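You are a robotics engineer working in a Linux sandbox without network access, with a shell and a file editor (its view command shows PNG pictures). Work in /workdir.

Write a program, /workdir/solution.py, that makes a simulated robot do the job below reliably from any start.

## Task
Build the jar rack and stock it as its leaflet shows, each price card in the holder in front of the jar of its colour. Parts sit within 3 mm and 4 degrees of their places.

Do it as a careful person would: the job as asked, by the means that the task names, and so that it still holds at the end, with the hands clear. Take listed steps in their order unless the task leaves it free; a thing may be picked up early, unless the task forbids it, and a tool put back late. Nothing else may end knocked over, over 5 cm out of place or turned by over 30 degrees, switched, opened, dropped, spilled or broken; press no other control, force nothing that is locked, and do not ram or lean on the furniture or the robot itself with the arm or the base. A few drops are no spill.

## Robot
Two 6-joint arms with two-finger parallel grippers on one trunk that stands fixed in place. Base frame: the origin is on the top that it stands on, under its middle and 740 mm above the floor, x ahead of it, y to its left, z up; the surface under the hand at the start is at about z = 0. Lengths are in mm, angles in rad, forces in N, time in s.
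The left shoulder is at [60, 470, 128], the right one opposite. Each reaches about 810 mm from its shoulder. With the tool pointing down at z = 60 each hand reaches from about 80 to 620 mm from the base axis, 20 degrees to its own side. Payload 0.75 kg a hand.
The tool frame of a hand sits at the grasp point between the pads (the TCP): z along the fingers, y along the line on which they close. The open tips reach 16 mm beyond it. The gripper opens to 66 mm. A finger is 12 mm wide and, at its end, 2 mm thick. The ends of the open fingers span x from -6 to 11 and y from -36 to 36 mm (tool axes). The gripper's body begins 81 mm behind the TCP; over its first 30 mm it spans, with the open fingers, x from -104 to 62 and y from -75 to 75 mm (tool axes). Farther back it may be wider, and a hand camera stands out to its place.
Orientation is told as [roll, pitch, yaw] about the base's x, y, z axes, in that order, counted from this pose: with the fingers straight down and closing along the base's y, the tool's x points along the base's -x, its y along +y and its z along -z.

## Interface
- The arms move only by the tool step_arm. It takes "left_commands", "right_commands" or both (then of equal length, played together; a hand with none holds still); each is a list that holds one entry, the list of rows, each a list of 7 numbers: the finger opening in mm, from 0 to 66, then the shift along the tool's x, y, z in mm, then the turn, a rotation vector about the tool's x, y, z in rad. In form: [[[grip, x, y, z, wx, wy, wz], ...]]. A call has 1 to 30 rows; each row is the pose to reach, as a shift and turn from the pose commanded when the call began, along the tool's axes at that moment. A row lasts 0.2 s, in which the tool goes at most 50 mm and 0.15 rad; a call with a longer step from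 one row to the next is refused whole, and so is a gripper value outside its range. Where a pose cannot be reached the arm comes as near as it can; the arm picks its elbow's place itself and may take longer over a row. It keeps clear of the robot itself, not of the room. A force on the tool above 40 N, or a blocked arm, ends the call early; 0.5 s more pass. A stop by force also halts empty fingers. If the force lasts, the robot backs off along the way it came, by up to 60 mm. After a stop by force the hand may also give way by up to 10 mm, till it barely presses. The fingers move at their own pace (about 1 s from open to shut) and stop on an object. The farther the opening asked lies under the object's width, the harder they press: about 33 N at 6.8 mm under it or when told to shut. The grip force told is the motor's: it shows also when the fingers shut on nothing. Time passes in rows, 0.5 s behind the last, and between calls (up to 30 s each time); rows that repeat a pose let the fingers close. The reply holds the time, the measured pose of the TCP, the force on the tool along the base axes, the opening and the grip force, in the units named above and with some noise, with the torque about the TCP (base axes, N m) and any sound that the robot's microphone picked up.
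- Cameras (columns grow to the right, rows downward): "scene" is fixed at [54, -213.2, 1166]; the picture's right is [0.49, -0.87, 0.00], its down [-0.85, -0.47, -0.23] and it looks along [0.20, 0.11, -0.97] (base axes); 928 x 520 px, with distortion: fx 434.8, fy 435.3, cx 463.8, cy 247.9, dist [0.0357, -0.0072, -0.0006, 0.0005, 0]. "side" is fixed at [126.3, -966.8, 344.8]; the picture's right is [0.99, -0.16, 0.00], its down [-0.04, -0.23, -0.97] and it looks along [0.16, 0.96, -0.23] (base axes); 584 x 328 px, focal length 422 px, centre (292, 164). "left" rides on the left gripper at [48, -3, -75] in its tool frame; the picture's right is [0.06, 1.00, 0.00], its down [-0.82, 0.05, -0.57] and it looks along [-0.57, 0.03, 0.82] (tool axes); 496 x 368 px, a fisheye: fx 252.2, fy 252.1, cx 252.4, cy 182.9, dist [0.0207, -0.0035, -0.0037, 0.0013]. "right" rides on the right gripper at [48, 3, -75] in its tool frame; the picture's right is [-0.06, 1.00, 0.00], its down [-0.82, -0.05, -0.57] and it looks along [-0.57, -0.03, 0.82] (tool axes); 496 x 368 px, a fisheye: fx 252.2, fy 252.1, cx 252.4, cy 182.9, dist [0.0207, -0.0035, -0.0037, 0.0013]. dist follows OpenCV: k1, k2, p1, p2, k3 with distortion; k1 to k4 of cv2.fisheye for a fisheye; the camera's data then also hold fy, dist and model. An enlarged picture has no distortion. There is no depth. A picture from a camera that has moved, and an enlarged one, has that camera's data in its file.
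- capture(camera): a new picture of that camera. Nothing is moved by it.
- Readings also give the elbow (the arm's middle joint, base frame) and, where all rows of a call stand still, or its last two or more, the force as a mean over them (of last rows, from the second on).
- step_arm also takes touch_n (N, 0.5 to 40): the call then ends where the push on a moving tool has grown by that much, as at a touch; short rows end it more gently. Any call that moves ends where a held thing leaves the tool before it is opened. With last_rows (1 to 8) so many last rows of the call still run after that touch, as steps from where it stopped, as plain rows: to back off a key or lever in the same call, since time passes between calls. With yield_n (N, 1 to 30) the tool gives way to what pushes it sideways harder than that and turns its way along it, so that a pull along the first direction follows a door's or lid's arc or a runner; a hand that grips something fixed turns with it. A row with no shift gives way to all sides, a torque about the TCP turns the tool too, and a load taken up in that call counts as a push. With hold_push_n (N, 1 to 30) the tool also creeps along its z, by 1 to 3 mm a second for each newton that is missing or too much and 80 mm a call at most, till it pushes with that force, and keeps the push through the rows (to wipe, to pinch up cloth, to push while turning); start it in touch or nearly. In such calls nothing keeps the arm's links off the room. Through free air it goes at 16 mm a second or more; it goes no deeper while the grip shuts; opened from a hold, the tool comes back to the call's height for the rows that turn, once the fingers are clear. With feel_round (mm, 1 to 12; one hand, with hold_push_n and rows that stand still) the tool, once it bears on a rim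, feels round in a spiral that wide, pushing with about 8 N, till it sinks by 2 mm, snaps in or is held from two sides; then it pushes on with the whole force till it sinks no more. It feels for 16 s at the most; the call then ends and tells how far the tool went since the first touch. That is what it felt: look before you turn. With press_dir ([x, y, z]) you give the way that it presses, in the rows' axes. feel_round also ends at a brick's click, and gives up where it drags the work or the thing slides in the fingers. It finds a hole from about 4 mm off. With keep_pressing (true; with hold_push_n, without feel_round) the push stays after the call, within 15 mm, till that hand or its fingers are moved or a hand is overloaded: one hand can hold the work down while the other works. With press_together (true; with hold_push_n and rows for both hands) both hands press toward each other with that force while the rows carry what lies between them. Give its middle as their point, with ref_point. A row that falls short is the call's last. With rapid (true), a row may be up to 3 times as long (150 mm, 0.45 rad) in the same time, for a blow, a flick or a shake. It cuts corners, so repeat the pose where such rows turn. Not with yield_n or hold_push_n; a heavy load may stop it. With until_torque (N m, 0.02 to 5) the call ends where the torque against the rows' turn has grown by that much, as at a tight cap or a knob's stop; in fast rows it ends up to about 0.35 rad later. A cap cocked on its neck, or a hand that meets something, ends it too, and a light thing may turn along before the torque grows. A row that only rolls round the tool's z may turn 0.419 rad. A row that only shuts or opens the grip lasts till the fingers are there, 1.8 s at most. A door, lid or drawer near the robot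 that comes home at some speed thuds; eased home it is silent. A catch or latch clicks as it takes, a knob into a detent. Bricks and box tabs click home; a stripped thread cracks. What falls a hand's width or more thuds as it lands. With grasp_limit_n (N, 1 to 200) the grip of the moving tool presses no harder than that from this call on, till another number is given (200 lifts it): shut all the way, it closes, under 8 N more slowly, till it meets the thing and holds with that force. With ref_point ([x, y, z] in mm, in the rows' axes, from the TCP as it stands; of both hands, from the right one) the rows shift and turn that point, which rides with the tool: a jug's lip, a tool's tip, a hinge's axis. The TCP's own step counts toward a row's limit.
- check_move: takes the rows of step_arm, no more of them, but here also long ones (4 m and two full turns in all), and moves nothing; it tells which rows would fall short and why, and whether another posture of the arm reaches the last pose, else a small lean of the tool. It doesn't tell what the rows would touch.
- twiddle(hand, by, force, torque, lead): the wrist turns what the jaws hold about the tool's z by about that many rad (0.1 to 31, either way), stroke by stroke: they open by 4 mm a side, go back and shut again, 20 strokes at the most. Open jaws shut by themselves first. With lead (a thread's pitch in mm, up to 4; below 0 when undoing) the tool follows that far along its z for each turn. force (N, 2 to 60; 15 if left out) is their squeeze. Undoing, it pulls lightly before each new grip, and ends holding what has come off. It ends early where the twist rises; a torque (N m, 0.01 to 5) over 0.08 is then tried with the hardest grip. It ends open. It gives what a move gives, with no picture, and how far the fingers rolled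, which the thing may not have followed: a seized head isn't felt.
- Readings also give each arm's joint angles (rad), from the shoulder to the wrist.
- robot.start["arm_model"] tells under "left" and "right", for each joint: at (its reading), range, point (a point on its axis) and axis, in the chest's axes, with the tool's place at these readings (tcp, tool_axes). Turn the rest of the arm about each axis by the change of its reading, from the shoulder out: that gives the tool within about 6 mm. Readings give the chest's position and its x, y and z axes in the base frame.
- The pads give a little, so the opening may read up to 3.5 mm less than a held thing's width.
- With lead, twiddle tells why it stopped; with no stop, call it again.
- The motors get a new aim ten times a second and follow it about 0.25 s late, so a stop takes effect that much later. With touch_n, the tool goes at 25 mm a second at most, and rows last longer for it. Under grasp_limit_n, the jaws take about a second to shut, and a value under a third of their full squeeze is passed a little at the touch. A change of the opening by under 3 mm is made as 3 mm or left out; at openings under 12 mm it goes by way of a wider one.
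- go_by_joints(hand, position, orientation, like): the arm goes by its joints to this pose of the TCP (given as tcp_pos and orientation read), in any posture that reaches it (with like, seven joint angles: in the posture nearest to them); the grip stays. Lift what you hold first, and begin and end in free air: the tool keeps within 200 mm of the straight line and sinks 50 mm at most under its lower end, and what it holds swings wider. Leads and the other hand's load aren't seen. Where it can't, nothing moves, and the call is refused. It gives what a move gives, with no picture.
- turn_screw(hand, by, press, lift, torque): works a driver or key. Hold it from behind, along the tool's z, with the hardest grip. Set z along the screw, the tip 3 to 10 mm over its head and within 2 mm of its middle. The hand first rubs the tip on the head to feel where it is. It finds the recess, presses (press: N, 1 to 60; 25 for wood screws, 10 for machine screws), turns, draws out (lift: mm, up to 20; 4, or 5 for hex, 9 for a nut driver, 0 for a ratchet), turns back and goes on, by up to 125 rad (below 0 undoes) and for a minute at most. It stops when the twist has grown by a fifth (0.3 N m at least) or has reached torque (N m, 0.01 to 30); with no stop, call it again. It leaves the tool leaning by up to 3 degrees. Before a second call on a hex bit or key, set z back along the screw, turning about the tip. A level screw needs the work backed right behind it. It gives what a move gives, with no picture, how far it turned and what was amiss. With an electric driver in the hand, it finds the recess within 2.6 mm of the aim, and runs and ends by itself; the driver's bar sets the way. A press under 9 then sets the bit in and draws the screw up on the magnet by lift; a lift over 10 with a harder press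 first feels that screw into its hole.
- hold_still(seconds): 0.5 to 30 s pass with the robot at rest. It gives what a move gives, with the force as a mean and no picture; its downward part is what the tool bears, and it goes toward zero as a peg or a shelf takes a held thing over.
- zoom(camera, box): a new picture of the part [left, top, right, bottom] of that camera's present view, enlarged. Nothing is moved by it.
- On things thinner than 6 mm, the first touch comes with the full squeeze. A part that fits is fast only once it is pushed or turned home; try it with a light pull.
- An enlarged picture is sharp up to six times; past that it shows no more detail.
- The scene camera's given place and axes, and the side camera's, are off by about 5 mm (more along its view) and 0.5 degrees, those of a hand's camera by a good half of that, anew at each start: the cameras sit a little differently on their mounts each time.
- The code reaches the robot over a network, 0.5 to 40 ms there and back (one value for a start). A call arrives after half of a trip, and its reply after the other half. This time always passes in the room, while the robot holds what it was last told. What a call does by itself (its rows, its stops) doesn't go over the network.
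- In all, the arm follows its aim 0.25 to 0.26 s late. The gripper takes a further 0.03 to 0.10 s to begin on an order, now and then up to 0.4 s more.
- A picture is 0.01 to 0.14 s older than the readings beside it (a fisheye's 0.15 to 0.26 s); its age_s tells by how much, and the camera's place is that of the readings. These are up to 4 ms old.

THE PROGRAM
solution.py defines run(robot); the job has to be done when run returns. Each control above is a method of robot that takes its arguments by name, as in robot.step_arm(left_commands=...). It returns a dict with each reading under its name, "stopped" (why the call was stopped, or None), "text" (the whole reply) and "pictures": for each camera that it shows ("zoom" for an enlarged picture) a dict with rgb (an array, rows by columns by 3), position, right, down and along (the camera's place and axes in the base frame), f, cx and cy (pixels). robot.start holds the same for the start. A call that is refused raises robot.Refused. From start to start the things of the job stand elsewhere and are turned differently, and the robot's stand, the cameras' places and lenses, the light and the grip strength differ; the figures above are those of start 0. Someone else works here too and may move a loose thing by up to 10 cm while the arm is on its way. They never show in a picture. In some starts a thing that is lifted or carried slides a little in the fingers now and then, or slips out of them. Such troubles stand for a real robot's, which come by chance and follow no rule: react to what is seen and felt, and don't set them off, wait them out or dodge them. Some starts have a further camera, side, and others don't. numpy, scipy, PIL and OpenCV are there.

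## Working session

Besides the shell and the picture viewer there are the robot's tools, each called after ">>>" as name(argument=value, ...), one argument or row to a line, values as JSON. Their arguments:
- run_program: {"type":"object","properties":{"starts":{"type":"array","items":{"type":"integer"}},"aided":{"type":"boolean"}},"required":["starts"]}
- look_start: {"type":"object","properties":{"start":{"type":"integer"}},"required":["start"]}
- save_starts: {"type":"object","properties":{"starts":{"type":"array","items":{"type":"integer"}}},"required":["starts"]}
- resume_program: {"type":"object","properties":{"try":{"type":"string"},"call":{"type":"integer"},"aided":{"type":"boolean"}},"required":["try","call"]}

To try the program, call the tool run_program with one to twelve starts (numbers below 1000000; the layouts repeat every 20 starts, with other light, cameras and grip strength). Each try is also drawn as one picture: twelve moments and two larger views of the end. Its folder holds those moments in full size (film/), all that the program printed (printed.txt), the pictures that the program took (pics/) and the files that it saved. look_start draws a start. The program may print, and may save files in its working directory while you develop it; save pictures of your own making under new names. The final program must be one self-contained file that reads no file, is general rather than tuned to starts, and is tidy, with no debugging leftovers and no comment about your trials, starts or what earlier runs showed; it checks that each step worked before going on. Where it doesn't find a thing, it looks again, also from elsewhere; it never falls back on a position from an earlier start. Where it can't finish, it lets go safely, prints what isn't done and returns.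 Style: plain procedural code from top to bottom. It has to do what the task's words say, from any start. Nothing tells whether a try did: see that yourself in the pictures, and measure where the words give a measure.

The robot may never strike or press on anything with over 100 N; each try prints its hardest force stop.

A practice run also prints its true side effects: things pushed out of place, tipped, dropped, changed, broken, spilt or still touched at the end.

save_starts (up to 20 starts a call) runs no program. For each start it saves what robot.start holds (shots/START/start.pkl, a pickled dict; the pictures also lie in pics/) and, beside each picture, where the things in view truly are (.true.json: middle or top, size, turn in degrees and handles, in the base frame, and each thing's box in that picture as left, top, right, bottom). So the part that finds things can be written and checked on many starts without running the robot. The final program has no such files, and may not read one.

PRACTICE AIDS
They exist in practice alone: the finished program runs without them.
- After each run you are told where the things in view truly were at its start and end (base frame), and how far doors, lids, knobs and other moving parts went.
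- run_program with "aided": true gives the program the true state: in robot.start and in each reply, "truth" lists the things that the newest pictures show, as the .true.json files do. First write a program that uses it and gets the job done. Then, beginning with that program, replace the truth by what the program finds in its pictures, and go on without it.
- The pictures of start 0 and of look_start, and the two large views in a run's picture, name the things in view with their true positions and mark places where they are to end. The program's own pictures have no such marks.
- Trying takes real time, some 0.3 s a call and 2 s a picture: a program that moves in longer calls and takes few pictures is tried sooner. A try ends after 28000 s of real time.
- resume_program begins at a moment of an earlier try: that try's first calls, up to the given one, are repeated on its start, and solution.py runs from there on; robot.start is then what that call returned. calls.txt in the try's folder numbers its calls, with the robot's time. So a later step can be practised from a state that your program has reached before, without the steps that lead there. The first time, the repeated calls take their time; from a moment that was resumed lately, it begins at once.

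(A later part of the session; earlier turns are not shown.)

```bash
cd /workdir && cat src/c_plan.py src/d_move.py
```

```text
# ---------------------------------------------------------------- keeping clear

def fixture(low, high, T=np.eye(4)):
    return dict(low=np.array([low]), high=np.array([high]), bounds=np.array([low, high])), T


# The camera's pole, the wall, the leaflet, the next workplace (just beyond this job's things) and the arms' feet.
NEIGHBOUR = flat(0, 385)
LEAFLET = fixture((0, -800, 0), (300, -60, 340), pose((538, 0, 0), turn((0, 0.48, 0))))
ROOM = [fixture((-60, -35, 0), (35, 35, 1200)), fixture((-60, -45, 0), (48, 45, 60)),
        fixture((750, -1500, 0), (900, 1500, 1200)), LEAFLET,
        fixture((190, 0, 0), (750, 900, 130), NEIGHBOUR), fixture((530, 20, 0), (750, 900, 340), NEIGHBOUR)]
ROOM += [fixture((-200, y - half, 0), (65 + half, y + half, top)) for y in (-470, 470) for half, top in ((102, 96), (45, 175))]


def scenery(without=()):
    return ROOM + [(SHAPES[name], where(name)) for name in THINGS if name not in without]


def distance(middles, radii, bodies):
    """The least distance of each set of balls from the bodies, up to 40 mm."""
    least = np.full(len(middles), 40.)
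    for S, T in bodies:
        local = (middles - T[:3, 3]) @ T[:3, :3]
        row, ball = np.nonzero(np.maximum(S['bounds'][0] - local, local - S['bounds'][1]).max(2) < radii + 40)
        if len(row):
            out = np.maximum(S['low'] - local[row, ball, None], local[row, ball, None] - S['high'])
            gaps = norm(out.clip(0), axis=2) + out.max(2).clip(None, 0)
            np.minimum.at(least, row, gaps.min(1) - radii[ball])
    return least


def apart(middles, radii, others, other_radii):
    gaps = cdist(middles.reshape(-1, 3), others) - other_radii
    return (gaps.min(1).reshape(len(middles), -1) - radii).min(1)


def clearance(hand, Q, gap, bodies, load=np.zeros((0, 3)), other=None, floor=0):
    """How far the arm and its load keep from the bodies, the table, itself and the other arm."""
    middles, radii = arm_balls(links(hand, Q), gap, load)
    upper, arm = len(UPPER_BALLS), len(UPPER_BALLS) + len(FOREARM_BALLS)
    least = np.minimum(distance(middles[:, upper:], radii[upper:], bodies), (middles[..., 2] - radii).min(1) - floor)
    outer = np.r_[arm:len(radii)][radii[arm:] < 30]
    own = norm(middles[:, outer, None] - middles[:, None, :arm - 2], axis=3) - radii[outer, None] - radii[:arm - 2]
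    least = np.minimum(least, own.min((1, 2)) + 5)
    if other is not None:
        near = other[1] > 6
        least = np.minimum(least, apart(middles, radii, other[0][near], other[1][near]) - 5)
    return least


def load_of(hand):
    name = held_by(hand)
    return apply(inv(where(hand)) @ where(name), SHAPES[name]['hull']) if name else np.zeros((0, 3))


def between(q0, q1, step):
    count = int(np.ceil(np.abs((q1 - q0) * [600, 550, 450, 260, 260, 150]).sum() / step)) + 1
    return np.linspace(q0, q1, count + 1)


EXITS = ((45, 0), (0, 45), (90, 0), (0, 100), (70, 70), (135, 0), (180, 0))


def find_path(hand, goal):
    """Joint angles from here to the goal, well clear of everything (two growing trees)."""
    start, gap, load = ARMS[hand]['q'], ARMS[hand]['gap'], load_of(hand)
    bodies, other = scenery([held_by(hand)]), present_balls(OTHER[hand])
    ends = np.array([start, goal])
    end_room = clearance(hand, ends, gap, bodies, load, other, 45) - 1.5
    end_points = apply(links(hand, ends)[:, 5], np.vstack([np.eye(3) * 100, -UP * 200]))

    def free(q0, q1):
        Q = between(q0, q1, 22)
        points = apply(links(hand, Q)[:, 5], np.vstack([np.eye(3) * 100, -UP * 200]))
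        away = norm(points[:, None] - end_points, axis=3).max(2)
        need = np.minimum(26, (end_room + 0.2 * away).min(1))
        return all((clearance(hand, Q[k], gap, bodies, load, other, 45) > need[k]).all()
                   for k in (np.s_[2::5], np.arange(len(Q)) % 5 != 2) if len(Q[k]))

    trees = [[(start, [start])], [(goal, [goal])]]
    path = [start, goal] if free(start, goal) else None
    for attempt in range(900):
        if path:
            break
        tree, far = trees[attempt % 2], trees[1 - attempt % 2]
        if attempt < 2 * len(EXITS):
            up, back = EXITS[attempt // 2]
            aim = solve(hand, shifted(links(hand, tree[0][0])[0, 5] @ pose((0, 0, -back)), UP * up))[0][0]
        else:
            aim = start + (goal - start) * RANDOM.random() + RANDOM.normal([0, -0.3, -0.1, 0, 0, 0], 0.45)
        aim = aim.clip(LOW + 0.2, HIGH - 0.1)
        q, way = min(tree, key=lambda node: norm(node[0] - aim))
        stride = 1 if attempt < 2 * len(EXITS) else np.exp(RANDOM.uniform(-2.2, 0))
        aim = q + (aim - q) * min(1, stride / (norm(aim - q) + 1e-9))
        if free(q, aim):
            tree.append((aim, way + [aim]))
            for q, rest in sorted(far, key=lambda node: norm(node[0] - aim))[:2]:
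                if not path and free(aim, q):
                    path = (way + [aim] + rest[::-1])[::1 - 2 * (attempt % 2)]
    if not path:
        return None
    short = [0]
    while short[-1] < len(path) - 1:
        short.append(next(j for j in range(len(path) - 1, short[-1], -1)
                          if j == short[-1] + 1 or free(path[short[-1]], path[j])))
    return [path[i] for i in short]


# ---------------------------------------------------------------- choosing grips

def make_grips(name):
    """Poses of the hand on a part, with a cost for each that grows with its lean and its offset."""
    x, y = np.eye(3)[:2]
    spots = {'panel': [((0, 20, 70), x, 0), ((0, 5, 66), x, 0.2), ((0, 38, 72), x, 0.3), ((0, 62, 72), x, 0.8),
                       ((0, 64, 110), x, 1.2), ((0, 64, 150), x, 1.6)],
             'shelf': [((s, 0, z), y, abs(s) / 24 + cost) for s in (0, -PITCH, PITCH) for z, cost in ((12, -2), (15, 0))],
             'sign': [((s, 0, 38), y, abs(s) / 40) for s in (0, -25, 25, -50, 50, -80, 80, -105, 105)],
             'card': [((s, 0, z), y, (s / 15) ** 2 + cost) for s in (0, -12, 12, -18, 18) for z, cost in ((25, 0), (34, 0.7), (38, 2.3))],
             'jar': [((0, 0, z), turn(UP * a) @ x, cost) for a in np.arange(12) * 15 * DEG for z, cost in ((36, 0), (49, 1.5))]}[kind(name)]
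    leans = {'panel': 75, 'shelf': 45, 'sign': 60, 'card': 53, 'jar': 53}[kind(name)]
    grips, costs = [], []
    for (spot, closing, cost), lean, flip in itertools.product(spots, np.arange(-10, 11) * 7.5, (1, -1)):
        along = turn(closing * lean * DEG) @ -UP
        grip = pose(spot - 7 * along, np.c_[np.cross(closing * flip, along), closing * flip, along])
        if abs(lean) <= leans and distance(apply(grip, PALM[:, :3])[None], PALM[:, 3], [(SHAPES[name], np.eye(4))])[0] > 7:
            grips.append(grip)
            costs.append(cost + (lean / 35) ** 2)
    return np.array(grips), np.array(costs)


def make_fallen_grips(name):
    """Poses of the hand on a part that lies on its side or upside down, with their costs."""
    x, y = np.eye(3)[:2]
    spots, sides = {'panel': ([(0, 64, z) for z in (112, 130, 150)], [(y, x), (y, -x)]),
                    'shelf': ([(s, 0, 6) for s in (-36, 36, 0, -PITCH, PITCH)], [(y, UP)]),
                    'sign': ([(s, 0, 27.5) for s in (0, -30, 30, -60, 60, -88, 88)], [(UP, y), (UP, -y)]),
                    'card': ([(s, 0, 17) for s in (-14, 14, 0)], [(UP, y), (UP, -y)]),
                    'jar': ([(0, 0, 22), (0, 0, 14)], spin(2, np.arange(24) * 15 * DEG)[:, :2, :3])}[kind(name)]
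    depths, leans = ([13], (-15, 0, 15)) if kind(name) == 'jar' else ((8, 3, 0.3), range(-40, 41, 10))
    grips, costs = [], []
    for i, (closing, inward), depth, lean, flip in itertools.product(range(len(spots)), sides, depths, leans, (1, -1)):
        along = turn(closing * lean * DEG) @ inward
        grips.append(pose(spots[i] + (depth - 16) * along, np.c_[np.cross(closing * flip, along), closing * flip, along]))
        costs.append(0.7 * i + 3 - depth / 3 + (lean / 14) ** 2)
    return np.array(grips), np.array(costs)


def style(name, hold):
    """How a part is gripped: in the usual way, or as it has come to lie after a fall."""
    usual = -hold[2, 2] > 0.42 if kind(name) in STANDS_ALONE else abs(hold[int(kind(name) != 'panel'), 1]) > 0.7
    return kind(name) if usual else 'fallen ' + kind(name)


GRIPS = {how + kind(name): make(name) for how, make in (('', make_grips), ('fallen ', make_fallen_grips))
         for name in ('panel 1', 'shelf 1', 'sign', 'red card', 'red jar')}
BACK_OFF = pose((0, 0, -45))
RETREAT = np.array([np.eye(4), pose((0, 0, -20)), BACK_OFF])
RELAY_COST = 5
STANDS_ALONE = ('shelf', 'jar')
SHUNNED = {hand: [] for hand in SIDE}  # joint angles at which the present step has met with a setback


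def way_cost(hand, gap, ways, bodies, least=-1):
    """The cost of ways (candidates by steps by hand poses): infinite where blocked or out of reach."""
    Q, ok = solve(hand, ways)
    Q, ok = Q.reshape(*ways.shape[:2], 6), ok.reshape(ways.shape[:2]).all(1)
    cost = np.full(len(ways), np.inf)
    if ok.any():
        room = clearance(hand, Q[ok].reshape(-1, 6), gap, bodies, floor=1.5)
        room = room.reshape(ok.sum(), -1).min(1)
        limit = np.minimum(Q[ok] - LOW, HIGH - Q[ok]).min((1, 2))
        cost[ok] = 4 * np.exp(-room / 4) + 3 * np.exp(-limit / 0.07) + 3 * np.exp((LOW[2] - Q[ok, :, 2].min(1)) / 0.2)
        cost[ok] += sum(8 * np.exp(-norm(Q[ok] - q, axis=2).min(1) / 0.3) for q in SHUNNED[hand])
        cost[ok] += np.where((room > least) & (np.ptp(Q[ok], axis=1).max(1) < 1), 0, np.inf)
    return cost


def take_cost(hand, name, T, grips):
    """The cost of taking a part that stands at T with each of the grips."""
    at, lift = T @ grips, UP * LIFT[kind(name)]
    ways = np.stack([at @ BACK_OFF, at @ pose((0, 0, -20)), at, shifted(at, lift / 2), shifted(at, lift)], 1)
    k = style(name, grips[0])
    return way_cost(hand, OPENING[k], ways, scenery([name]), -1 if k == kind(name) else -2.5)


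def stations(name, seat):
    """A part's poses on its way into a seat: brought there, hovering, and where it is let go."""
    k = kind(name)
    return np.array([seat @ pose(shift) for shift in (ENTRY[k], UP * (RIMS[k][0] + 5), UP * max(0, LAST_AIM[k]))])


def turned_seats(name, seat):
    return [seat @ flat(0, 0, 0, a) for a in (np.arange(24) * 15 * DEG if kind(name) == 'jar' else [0])]


def seat_cost(hand, name, seat, grips, least=-1):
    """The cost of seating a part with each of the grips, and the best turn of the seat for each."""
    seats = np.array(turned_seats(name, seat))
    at = seats[None, :, None] @ stations(name, np.eye(4)) @ grips[:, None, None]
    ways = np.concatenate([at, at[:, :, 2:] @ BACK_OFF], 2).reshape(-1, 4, 4, 4)
    _, first, same = np.unique(ways[:, 2].round(1).reshape(-1, 16) + 0., axis=0, return_index=True, return_inverse=True)
    cost = way_cost(hand, OPENING[kind(name)], ways[first], scenery([name]), least)[same].reshape(len(grips), -1)
    return cost.min(1) + (0 if style(name, grips[0]) == kind(name) else np.inf), seats[cost.argmin(1)]


def grips_fit(name, first, second):
    """Whether two hands can hold a part at once, and each back off from it."""
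    for one, two in ((first, second), (second, first)):
        a, b = (hand_balls(OPENING[style(name, grip)]) for grip in (one, two))
        if apart(apply(one @ RETREAT, a[:, :3]), a[:, 3], apply(two, b[:, :3]), b[:, 3]).min() < 6:
            return False
    return True


def random_poses(count, low, high, tilt):
    T = spin(2, RANDOM.uniform(0, 2 * np.pi, count))
    return shifted(T @ spin(0, RANDOM.normal(0, tilt, count)) @ spin(1, RANDOM.normal(0, tilt, count)),
                   RANDOM.uniform(low, high, (count, 3)))


def arms_fit(angles, gaps):
    """Whether each arm's way keeps clear of the other arm at its start, truly and as the motors tell."""
    for hand, (frames, least) in itertools.product(SIDE, ((links, 0), (chain, 10))):
        (way, radii), (other, _) = (arm_balls(frames(arm, angles[arm]), gaps[arm]) for arm in (hand, OTHER[hand]))
        k = radii > least
        room = apart(way[:, k], radii[k], other[0, k], radii[k])
        if room.min() < 5 + 0.7 * least or room[-1] < 25:
            return False
    return True


def meeting(name, giver, given, taken):
    """A pose in the air where one hand can pass a part to the other, and each can leave; or None."""
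    holds, bodies = {giver: given, OTHER[giver]: taken}, scenery([name])
    gaps = {hand: OPENING[style(name, hold)] for hand, hold in holds.items()}
    count, tilt = (2000, 0.35) if style(name, given) == kind(name) else (8000, 1.3)
    T = random_poses(count, (170, -130, 170), (460, 130, 340), tilt) @ pose(-(given + taken)[:3, 3] / 2)
    angles, cost = {}, 0.37 * (1 - T[:, 2, 2]) / tilt ** 2
    for hand, hold in holds.items():
        Q, ok = solve(hand, T[:, None] @ hold @ np.r_[RETREAT, [pose((0, 0, -100))]])
        angles[hand] = Q = Q.reshape(-1, 4, 6)
        cost += np.where(ok.reshape(-1, 4).all(1), np.exp(-np.minimum(Q - LOW, HIGH - Q) / 0.2).sum((1, 2)) / 2, np.inf)
    for i in np.argsort(cost)[:min(40, np.isfinite(cost).sum())]:
        Q, part = {hand: angles[hand][i] for hand in SIDE}, [(SHAPES[name], T[i])]
        if (apply(T[i], SHAPES[name]['hull'])[:, 2].min() > 70
                and distance(apply(T[i:i + 1], SHAPES[name]['hull']), np.zeros(len(SHAPES[name]['hull'])), bodies)[0] > 30
                and all(clearance(hand, Q[hand], gaps[hand], bodies, floor=45).min() > 25 for hand in SIDE)
                and all(clearance(hand, Q[hand][-1], gaps[hand], part)[0] > 15 for hand in SIDE) and arms_fit(Q, gaps)):
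            return T[i]
    return None


def plan_pass(name, giver, givens, give_cost, seat):
    """The cheapest pair of grips, and a meeting pose, for passing a part on: so that the other hand
    can seat it, or else so that it can pass it back."""
    grips, cost = GRIPS[kind(name)]
    for onward in (seat_cost(OTHER[giver], name, seat, grips)[0], 25):
        total, tried = give_cost[:, None] + cost + onward, 0
        for point, least in (((0, 0, 7, 1), 20), ((0, 0, -90, 1), 115)):
            total[cdist(givens @ point, grips @ point) < least] = np.inf
        for flat_index in np.argsort(total, axis=None)[:min(2000, np.isfinite(total).sum())]:
            i, j = np.unravel_index(flat_index, total.shape)
            if tried < 20 and grips_fit(name, givens[i], grips[j]):
                tried += 1
                T = meeting(name, giver, givens[i], grips[j])
                if T is not None:
                    return total[i, j], givens[i], grips[j], T
    return np.inf, None, None, None


def plan_rest(name, hand, grip, seat=None):
    """A free place on the table for a held part; with a seat, one from which it can be brought there."""
    grips, cost = GRIPS[kind(name)]
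    bodies, hull = scenery([name]), SHAPES[name]['hull']
    spots = random_poses(4000, (110, -420, 0), (540, 420, 0), 0)
    spots = spots[solve(hand, spots @ pose(ENTRY[kind(name)]) @ grip)[1]]
    spots = spots[distance(apply(spots, hull), np.zeros(len(hull)), bodies) > 28][:500]
    at = spots[:, None] @ stations(name, np.eye(4)) @ grip
    total = way_cost(hand, OPENING[kind(name)], np.concatenate([at, at[:, 2:] @ BACK_OFF], 1), bodies)
    if seat is not None:
        onward = {server: cost + seat_cost(server, name, seat, grips)[0] for server in SIDE}
        server = min(SIDE, key=lambda server: onward[server].min())
        best = np.argsort(onward[server])[:60]
        order = np.argsort(total + norm(spots[:, :3, 3] - shoulder(server), axis=1) / 60)
        total[order[30:]] = np.inf
        for i in order[:30]:
            total[i] += (onward[server][best] + take_cost(server, name, spots[i], grips[best])).min()
    return spots[total.argmin()] if np.isfinite(total).any() else None


def plan_take(name, T, seat, grips, cost):
    """The hand and grip to take a part with: straight to its seat if that is easy, else by a relay."""
    taking = {hand: cost + take_cost(hand, name, T, grips) for hand in SIDE}
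    options = []
    for hand in SIDE:
        if np.isfinite(taking[hand]).any():
            total = taking[hand] + seat_cost(hand, name, seat, grips)[0]
            options.append((total.min(), hand, grips[total.argmin()]))
    if options and min(option[0] for option in options) > RELAY_COST:
        for _, hand, _ in list(options):
            if style(name, grips[0]) in STANDS_ALONE:
                options.append((taking[hand].min() + RELAY_COST + 2, hand, grips[taking[hand].argmin()]))
            else:
                total, grip, _, _ = plan_pass(name, hand, grips, taking[hand], seat)
                options.append((total + RELAY_COST, hand, grip))
    return min(options, key=lambda option: option[0], default=(np.inf, None, None))


# ---------------------------------------------------------------- moving

FRICTION = np.array([2.8, 2, 6, 2.2, 2.2, 2.6]) / 1000
ASTRAY = np.array([0.05, 0.05, 0.05, 4, 4, 3])


def note(reply):
    """Takes the readings from a reply. An arm that has moved has new play in its joints."""
    for hand in SIDE:
        arm = ARMS.setdefault(hand, {})
        R = Rotation.from_euler('xyz', reply[hand + '_orientation']).as_matrix() @ HAND_DOWN
        read = pose(reply[hand + '_tcp_pos'], R)
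        coarse, fine = np.delete(reply[hand + '_joint angles'], 2), unchain(hand, read)[0]
        q = fine if np.abs(fine - coarse).max() < 0.1 else coarse
        relax(hand + ' play', ARM_ERRORS['play'], np.exp(-np.abs(q - arm.get('q', q)).sum()))
        arm.update(q=q, read=read, gap=reply[hand + '_finger_gap'])
    return reply


def begin(start):
    THINGS.clear()
    reset('scene', [0.01] * 3 + [5, 5, 8])
    for hand, error in itertools.product(SIDE, ARM_ERRORS):
        reset(hand + ' ' + error, ARM_ERRORS[error])
    note(start)
    for camera in ('scene', *SIDE):
        picture = start['pictures'][camera]
        mounted_on = ARMS[camera]['read'] if camera in SIDE else np.eye(4)
        CAMERAS[camera] = dict(lens(picture), mount=inv(mounted_on) @ given_pose(picture))
        balance(camera, picture['rgb'])
    for arm in ARMS.values():
        arm.update(command=arm['read'], opening=min(arm['gap'], 66), style='card', anchored=False)


def straight(start, end, step):
    """Poses along the straight way, no farther apart than the step."""
    shift, turned = (end - start)[:3, 3], turn_of(end @ inv(start))
    count = int(max(norm(shift), 330 * norm(turned)) / step) + 1
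    return [pose(start[:3, 3] + t * shift, turn(t * turned) @ start[:3, :3]) for t in np.arange(1, count + 1) / count]


def drop(hand):
    """Notes that a hand has lost its part, which is to be looked for right under it."""
    name = held_by(hand)
    T = where(name)
    put(name, None, shifted(T, -UP * apply(T, SHAPES[name]['hull'])[:, 2].min()), ASTRAY)
    LOST.add(name)
    raise Setback('the %s has slipped out of the fingers' % name)


def send(robot, hand, poses, **options):
    """Plays poses of the hand, as the motors tell them."""
    arm = ARMS[hand]
    poses = np.concatenate([straight(a, b, 48) for a, b in zip([arm['command'], *poses], poses)])
    while len(poses):
        steps = inv(arm['command']) @ poses[:29]
        turns = turn_of(steps)
        count = np.argmax(np.r_[norm(turns, axis=1) > 2.6, True])
        rows = np.c_[np.full(len(steps), arm['opening']), steps[:, :3, 3], turns][:count].tolist()
        reply = note(robot.step_arm(**{hand + '_commands': [rows + rows[-1:]]}, **options))
        arm['command'], poses = poses[count - 1], poses[count:]
        trace_move(hand, reply, count)  # dev
        if reply['stopped'] or 'out of reach' in reply['text'] or norm((arm['read'] - arm['command'])[:3, 3]) > 45:
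            arm.update(command=arm['read'], anchored=False, trim=-lead(arm['q'], 0))
            for holder in SIDE:
                if held_by(holder) and holder + ' hand): the held thing left the tool' in reply['text']:
                    drop(holder)
            raise Setback('the %s hand was stopped on its way' % hand)


def grip(robot, hand, opening, **options):
    ARMS[hand]['opening'] = opening
    send(robot, hand, [ARMS[hand]['command']], **options)


def lead(q, sense):
    """How far the soft joints have to be aimed ahead: for the arm's weight, and for their friction."""
    elbow, forearm = UPPER_ARM * np.sin(q[1] + ELBOW_BEND), FOREARM * np.sin(q[1] + q[2])
    sag = np.array([0, 68 * elbow + 28 * forearm, 28 * forearm, 0, 0, 0]) / 1e6
    return (FRICTION + [0, 0.5 * abs(sag[1]), 0, 0, 0, 0]) * sense - sag


def steer(robot, hand, Q, learning):
    """Leads the joints through the rows of angles, and learns from what they leave over."""
    arm, aims, sense = ARMS[hand], [], 0
    for q, before in zip(Q, [arm['q'], *Q]):
        sense = np.clip(sense + (q - before) / 0.0012, -1, 1)
        arm['trim'] = arm['trim'] * np.exp(-np.abs(q - before).sum() / 1.5)
        aims.append(q + lead(q, sense) + arm['trim'])
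    trace_steer(hand, Q, aims, sense)  # dev
    send(robot, hand, chain(hand, aims)[:, 5])
    trace_steer(hand, None, learning)  # dev
    arm['trim'] = arm['trim'] + learning * (Q[-1] - arm['q'])


def miss(hand, target):
    """How far the hand is off the target, in mm, counting its turn as well."""
    T = where(hand)
    return max(norm((T - target)[:3, 3] * [1, 1, 0.5]), 90 * norm(turn_of(target @ inv(T))))


def glide(robot, hand, target, within=1.0, tries=1, step=8, learning=0.6):
    """Goes straight to the target, and again while the hand is not near enough."""
    for _ in range(tries):
        if miss(hand, target) > within:
            steer(robot, hand, solve(hand, straight(where(hand), target, step))[0], learning)


def go_by_joints(robot, hand, q):
    T = chain(hand, q)[0, 5]
    note(robot.go_by_joints(hand=hand, position=T[:3, 3].tolist(), like=np.insert(q, 2, 0).tolist(),
                            orientation=Rotation.from_matrix(T[:3, :3] @ HAND_DOWN).as_euler('xyz').tolist()))
    ARMS[hand].update(command=T, anchored=True, trim=np.zeros(6))


def travel(robot, hand, target):
    """Takes the hand through free air to the target."""
    Q, ok = solve(hand, target)
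    path = find_path(hand, Q[0]) if ok[0] else None
    if path is None:
        raise NoWay('no free way for the %s hand' % hand)
    rows = []
    for q0, q1 in zip(path, path[1:]):
        Q = between(q0, q1, 3)
        T = chain(hand, Q)[:, 5]
        length = np.r_[0, np.cumsum(np.maximum(norm(np.diff(T[:, :3, 3], axis=0), axis=1) / 30,
                                               norm(turn_of(inv(T[:-1]) @ T[1:]), axis=1) / 0.11))]
        ease = np.linspace(0, 1, int(1.2 * length[-1]) + 3)[1:]
        ease -= 0.2 * np.sin(2 * np.pi * ease) / (2 * np.pi)
        rows += list(q0 + (q1 - q0) * np.interp(ease * length[-1], length, np.linspace(0, 1, len(Q)))[:, None])
    steer(robot, hand, rows, 0.6)


def parking(hand, heading=1.1):
    return flat(*shoulder(hand)[:2], 0, -SIDE[hand] * heading) @ pose((270, 0, 290), HAND_DOWN)


def park(robot, hand, heading=1.1):
    if miss(hand, parking(hand, heading)) > 40:
        travel(robot, hand, parking(hand, heading))
    if not ARMS[hand]['anchored']:
        go_by_joints(robot, hand, ARMS[hand]['q'])


def rise(robot):
    """Lifts both hands from where they start and swings them out of the scene camera's way."""
    for hand in SIDE:
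        T = ARMS[hand]['read']
        inward = (shoulder(hand) - T[:3, 3]) * [1, 1, 0]
        send(robot, hand, straight(T, shifted(T, UP * max(0, 340 - T[2, 3]) + inward * max(0, 1 - 430 / norm(inward))), 25))
    for hand in SIDE:
        go_by_joints(robot, hand, unchain(hand, shifted(parking(hand), UP * 30))[0])
```

```bash
cd /workdir && cat src/e_look.py
```

```text
# ---------------------------------------------------------------- looking

ON_TABLE = np.array([0.002, 0.002, 0.04, 6, 6, 0.2])
ON_TABLE_DRIFT = np.array([0, 0, 0.01, 1.5, 1.5, 0])
SLID = np.array([0.015, 0.1, 0.015, 5, 0.6, 5])
SEATED = {'panel': (0.002, 0.008, 0.002, 0.25, 0.25, 0.15), 'shelf': (0.004, 0.002, 0.004, 0.6, 0.6, 0.2),
          'sign': (0.03, 0.002, 0.004, 0.7, 0.6, 0.3), 'card': (0.06, 0.01, 0.01, 0.5, 0.4, 0.2),
          'jar': (0.01, 0.01, 0.01, 0.9, 0.9, 0.2)}
FOOTPRINT = {'base': (['dark'], 290, 170, 18), 'shelf': (['white'], 280, 58, 8),
             'panel stand': (['wood', 'orange'], 120, 165, 15), 'sign stand': (['wood'], 140, 44, 15),
             'card stand': (['wood', *SWEETS], 205, 70, 12)}
FOOTPRINT.update({jar: ([colour], 36, 36, 58) for colour, jar in zip(SWEETS, JARS)})
BASE_STRIP = (['orange'], 220, 6, 17)
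CONTENTS = {'panel stand': {'panel 1': flat(-35, 0, 10), 'panel 2': flat(35, 0, 10)}, 'sign stand': {'sign': flat(0, 0, 8)}}
CARD_PLACES = [flat(x, y, 8) for y in (-22.3, 22.3) for x in (-68, 0, 68)]


def family(name):
    return [name] + [member for child, thing in THINGS.items() if thing['parent'] == name for member in family(child)]


def carrier(name):
    """The thing on the table, or in a hand, that a thing rides on."""
    parent = THINGS[name]['parent']
    return carrier(parent) if parent in THINGS else name


def unsettle(name, share=1.):
    """Allows for a thing, and all that it rests on, to have shifted a little."""
    parent = THINGS[name]['parent']
    if parent is None:
        loosen(name, share * ON_TABLE_DRIFT * [1, 1, kind(name) != 'jar', 1, 1, 1])
    elif parent not in SIDE:
        relax(name, THINGS[name]['sigma'], np.sqrt(1 - share ** 2 / 2))
        unsettle(parent, share)


def agreement(pictures, names):
    """The share of the things' edge points that the pictures have met, and their number."""
    share, count = np.array([shares.get(name, (0, 0)) for shares in pictures for name in names]).T
    return share @ count / (count.sum() + 1e-9), count.sum()


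def try_guesses(views, name, guesses, least=0.38):
    """Fits a thing from each guess (its parent, pose and spread) and keeps the one that meets the
    pictures best. Returns whether any of them fits."""
    before, results = (STATE.copy(), COVARIANCE.copy(), dict(THINGS)), []
    for guess in guesses:
        put(name, *guess)
        seen = []
        for view in views:
            COVARIANCE[:], shares = fit(view, family(name))
            seen.append(shares)
        results.append((*agreement(seen, family(name)), STATE.copy(), COVARIANCE.copy(), dict(THINGS)))
        STATE[:], COVARIANCE[:] = before[:2]
        THINGS.update(before[2])
    share, count = np.array([result[:2] for result in results]).T
    score = share * count / (0.7 * count + 0.3 * count.max() + 3) * [1.06 if guess[0] in THINGS else 1 for guess in guesses]
    log('find', name, *['%.2f/%.0f' % result[:2] for result in results])  # dev
    if score.max() < least:
        return False
    STATE[:], COVARIANCE[:], things = results[score.argmax()][2:]
    THINGS.update(things)
    return True


def find_in(robot, view, name, left):
    """Looks for a thing that stands upright on the table, first in the view and then enlarged.
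    One that was found before is also looked for all round its last place."""
    spread, last = ON_TABLE * [1, 1, kind(name) != 'jar', 1, 1, 1], where(name)
    places = [(*patch, 0) for patch in patches(view, family(name), left, *FOOTPRINT.get(name) or FOOTPRINT[kind(name)])]
    if name == 'base':
        places += [(*patch, 79.3) for patch in patches(view, family(name), left, *BASE_STRIP)]
    for _, x, y, yaw, offset in sorted(places, reverse=True):
        poses = [flat(x, y, 0, yaw + half) @ flat(0, offset) for half in (0, np.pi)]
        if name in ('sign stand', 'card stand') or kind(name) == 'jar':
            poses = [max(poses, key=lambda T: T[:3, 1] @ T[:3, 3])]
        around = apply(np.array(poses), SHAPES[name]['hull']).reshape(-1, 3)
        close = snap(robot, view['camera'], np.vstack([around, around + UP * (190 if name == 'panel stand' else 20)]))
        if try_guesses([close], name, [(None, T, spread) for T in poses]):
            return True
    if last[2, 3] < -100 or kind(name) in ('shelf', 'jar'):
        return False
    poses = [shifted(last, (x, y, 0)) for x, y in itertools.product(range(-80, 81, 40), repeat=2)]
    close = snap(robot, view['camera'], apply(np.array(poses), SHAPES[name]['hull']).reshape(-1, 3))
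    return try_guesses([close], name, [(None, T, spread * [1, 1, 3, 2.5, 2.5, 1]) for T in poses], 0.5)


def overview(robot, number):
    """A picture of the table: by the scene camera with the arms turned aside in one of three ways,
    or by a hand's camera over one of six places."""
    for hand in SIDE:
        park(robot, hand, (1.1, 0.2, 1.9)[number] if number < 3 else 1.1)
    if number < 3:
        return snap(robot, 'scene')
    hand = list(SIDE)[number % 2]
    x, y = ((280, 300), (300, 50), (330, 520))[number // 2 % 3]
    Q = viewpoints(hand, np.array([x, -SIDE[hand] * y, 0]), 360, 440, 1500)
    cameras = links(hand, Q)[:, 5] @ CAMERAS[hand]['mount']
    travel(robot, hand, links(hand, Q[cameras[:, 2, 3].argmax()])[0, 5])
    return snap(robot, hand)


def survey(robot, names):
    """Finds things on the table, and returns those that are not to be seen from anywhere."""
    missing = list(names)
    for name in missing:
        if name not in THINGS:
            put(name, None, flat(0, 0, -500), ON_TABLE)
            for part, local in CONTENTS.get(name, {}).items():
                put(part, name, local, 1.5 * np.array(SEATED[kind(part)]))
    for number in range(9):
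        if missing:
            try:
                view = overview(robot, number)
            except NoWay:
                continue
            missing = [name for name in missing if not find_in(robot, view, name, 410 if number < 2 else 540)]
    NEIGHBOUR[1, 3] = max(NEIGHBOUR[1, 3], hull_of(*THINGS)[:, 1].max() + 40)
    return missing


def unpin():
    """Lets the scene camera and all that it has found shift together, till the hands have looked."""
    for axis in (3, 4):
        k = [AT[name].start + axis for name in BLOCKS if name == 'scene' or name in THINGS and not THINGS[name]['parent']]
        COVARIANCE[np.ix_(k, k)] += 100


def viewpoints(hand, target, nearest, farthest, count=400, others=None):
    """Reachable and free joint angles from which the hand's camera faces the target."""
    T = spin(2, RANDOM.uniform(0, 2 * np.pi, count)) @ spin(1, RANDOM.uniform(-1.0, 0.6, count))
    T = T @ spin(0, RANDOM.normal(0, 0.3, count)) @ pose(R=HAND_DOWN)
    sight = CAMERAS[hand]['mount'][:3, 3] + RANDOM.uniform(nearest, farthest, (count, 1)) * [-0.45, 0, 0.89]
    T = shifted(T, target - np.einsum('nij,nj->ni', T[:, :3, :3], sight))
    Q, ok = solve(hand, T)
    Q = Q[ok & (np.minimum(Q - LOW, HIGH - Q).min(1) > 0.08)][:120]
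    if len(Q):
        Q = Q[clearance(hand, Q, 66, scenery(), other=others or present_balls(OTHER[hand]), floor=70) > 35]
    return Q


def calibrate(robot, hand):
    """Learns an arm's errors from pictures of the things, taken in widely different postures."""
    names = sorted(THINGS, key=lambda name: norm(where(name)[:3, 3] - shoulder(hand) - [250, SIDE[hand] * 200, 0]))
    targets = [where(name)[:3, 3] for name in ('base', 'sign stand', names[0], names[4]) if name in THINGS]
    Q = np.vstack([viewpoints(hand, target, 300, 420) for target in targets])
    Q = Q[links(hand, Q)[:, 5, 2, 3] > 210]
    chosen = [Q[norm(Q - np.median(Q, 0), axis=1).argmin()]]
    for _ in range(6):
        chosen.append(Q[cdist(Q * [1, 1, 1, 1, 1, 0.5], np.array(chosen) * [1, 1, 1, 1, 1, 0.5]).min(1).argmax()])
    grip(robot, hand, 66)
    for i, q in enumerate(chosen[:1] + sorted(chosen[1:], key=lambda q: q[5])):
        try:
            travel(robot, hand, links(hand, q)[0, 5])
        except Setback:
            continue
        picture = robot.capture(camera=hand)['pictures'][hand]
        if i == 0:
            balance(hand, picture['rgb'])
        absorb(make_view(hand, picture))
    park(robot, hand)


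def read_cards(robot, name):
    """Tells which card stands in which place of their stand, by a picture from the front."""
    stand = where(name)
    hand = min(SIDE, key=lambda hand: norm(stand[:3, 3] - shoulder(hand)))
    Q = viewpoints(hand, stand[:3, 3], 200, 300, 1500)
    sights = apply(inv(stand), (links(hand, Q)[:, 5] @ CAMERAS[hand]['mount'])[:, :3, 3])
    travel(robot, hand, links(hand, Q[norm(sights - RANDOM.normal([0, -170, 180], 20), axis=1).argmin()])[0, 5])
    view = snap(robot, hand, np.vstack([hull_of(name), hull_of(name) + UP * 30]))
    if absorb(view, [name])[name][0] < 0.3:
        raise Setback('the card stand is not where it was')
    face = np.array([(x, -0.8, z) for x in np.arange(-21, 22, 3) for z in (26, 29, 32)])
    uv = project(view, apply(where(name) @ np.array(CARD_PLACES), face))
    faces = chroma(cv2.remap(view['image'], np.float32(uv), None, cv2.INTER_LINEAR)).mean(1)
    match = np.cos(np.angle(faces / HUES[[MATERIALS.index(colour) for colour in SWEETS], None])) * np.abs(faces).clip(0, 0.12)
    order = max(itertools.permutations(range(6)), key=lambda order: match[range(6), order].sum())
    log('cards', order, match[range(6), order] / 0.12)  # dev
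    if (match[range(6), order] < 0.035).sum() > 1:
        raise Setback('the cards cannot be told apart')
    for card, place in zip(CARDS, order):
        put(card, name, CARD_PLACES[place], 1.3 * np.array(SEATED['card']))
    absorb(view, family(name))


def spread_rows(name, reference):
    """How the corners of a thing move with the filter's state, seen from the reference."""
    (T, J), (frame, reference_J) = locate(name), locate(reference)
    low, high = SHAPES[name]['bounds']
    points = apply(T, corners(low, high * [1, 1, 0.3 if THINGS[name]['parent'] in SIDE else 1]))
    return np.vstack([np.c_[np.cross(point, frame[:3, :3].T), frame[:3, :3].T] for point in points]) @ (J - reference_J)


def doubt(rows, covariance):
    return np.sqrt(np.einsum('ij,jk,ik->i', rows, covariance, rows, optimize=True).reshape(-1, 3).mean(0)) * [1, 1, 0.6]


def best_viewpoint(hand, name, reference, others):
    """The joint angles from which a picture would tell most about a thing's place on the reference."""
    arm, rows, L = ARMS[hand], spread_rows(name, reference), root(COVARIANCE)
    names = list({name, *(family(reference) if reference in THINGS else ())})
    target, present, results = hull_of(name).mean(0), dict(arm), []
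    for q in [arm['q'], *viewpoints(hand, target, 170, 480, 800, others)[:24]]:
        arm.update(q=q, gap=66)
        T, J = locate_camera(hand)
        view = dict(CAMERAS[hand], T=T)
        view.update({key: 2 * view[key] for key in ('f', 'fy', 'cx', 'cy', 'size')})
        edges = outline(view, names, 10)
        G = edge_rows(edges, names, J, L)
        information = G.T * (0.6 * edge_weights(edges) * edges['telling']) @ G + np.eye(G.shape[1])
        left = norm(doubt(rows @ L, inv(information)[:len(L), :len(L)]))
        results.append((left * (1 if results else 0.8), len(results), q))
    arm.update(present)
    return min(results)[2]


def follow(view, name):
    """Where a held part does not meet a picture, tries whether it has sunk or turned in the fingers."""
    hand, before = THINGS[name]['parent'], STATE.copy()
    T, sight = where(hand), (where(hand) - view['T'])[:3, 3]
    if WIDTH[ARMS[hand]['style']] < 10 and abs(sight @ T[:3, 1]) < 0.3 * norm(sight):
        return
    share, count = fit(view, [name])[1][name]
    STATE[:] = before
    if share > 0.62 or count < 10:
        return
    changes = [(3, 0), (12, 0), (22, 0)] + [(5, angle) for angle in (-0.45, -0.2, 0.2, 0.45) if kind(name) != 'jar']
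    poses = [nudge(np.r_[0, angle, 0, -sunk * T[2, :3] * [1, 0, 1]], UP * 7) @ inv(T) @ where(name) for sunk, angle in changes]
    if try_guesses([view], name, [(hand, local, SLID) for local in poses], max(share + 0.15, 0.5)):
        print('The %s has slid in the fingers.' % name)
        log('SLID', view['camera'], share, THINGS[name]['local'][:3, 3], STATE[AT[name]][:3] / DEG, STATE[AT[name]][3:])  # dev
        loosen(name, SLID / 3)


def look_at(robot, camera, name, around=25):
    """Takes a picture of a thing and its surroundings, if the camera can see enough of it."""
    view = dict(CAMERAS[camera], T=locate_camera(camera)[0])
    view.update({key: 4 * view[key] for key in ('f', 'fy', 'cx', 'cy', 'size')})
    points = outline(view, [name], 4)['point']
    if len(points) < 4:
        return {}
    view = snap(robot, camera, (points[:, None] + around * corners((-1, -1, -1.5), (1, 1, 0.3))).reshape(-1, 3), 4)
    if THINGS[name]['parent'] in SIDE:
        follow(view, name)
    return absorb(view)


def inspect(robot, name, reference, within, helper=None, others=None):
    """Looks at a thing until its place on the reference is known well enough, if need be from
    a new viewpoint of the helping hand. Returns what each picture has met."""
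    seen = [look_at(robot, camera, name) for camera in (*SIDE, 'scene')]
    for _ in range(2 if helper else 0):
        if doubt(spread_rows(name, reference), COVARIANCE).max() < within:
            break
        q = best_viewpoint(helper, name, reference, others)
        if norm(q - ARMS[helper]['q']) < 1e-6:
            break
        try:
            travel(robot, helper, links(helper, q)[0, 5])
        except NoWay:
            continue
        if ARMS[helper]['opening'] < 66:
            grip(robot, helper, 66)
        seen += [look_at(robot, camera, name) for camera in (helper, 'scene')]
    log('inspect', name, np.round(agreement(seen, [name]), 1).tolist(), doubt(spread_rows(name, reference), COVARIANCE))  # dev
    return seen
```

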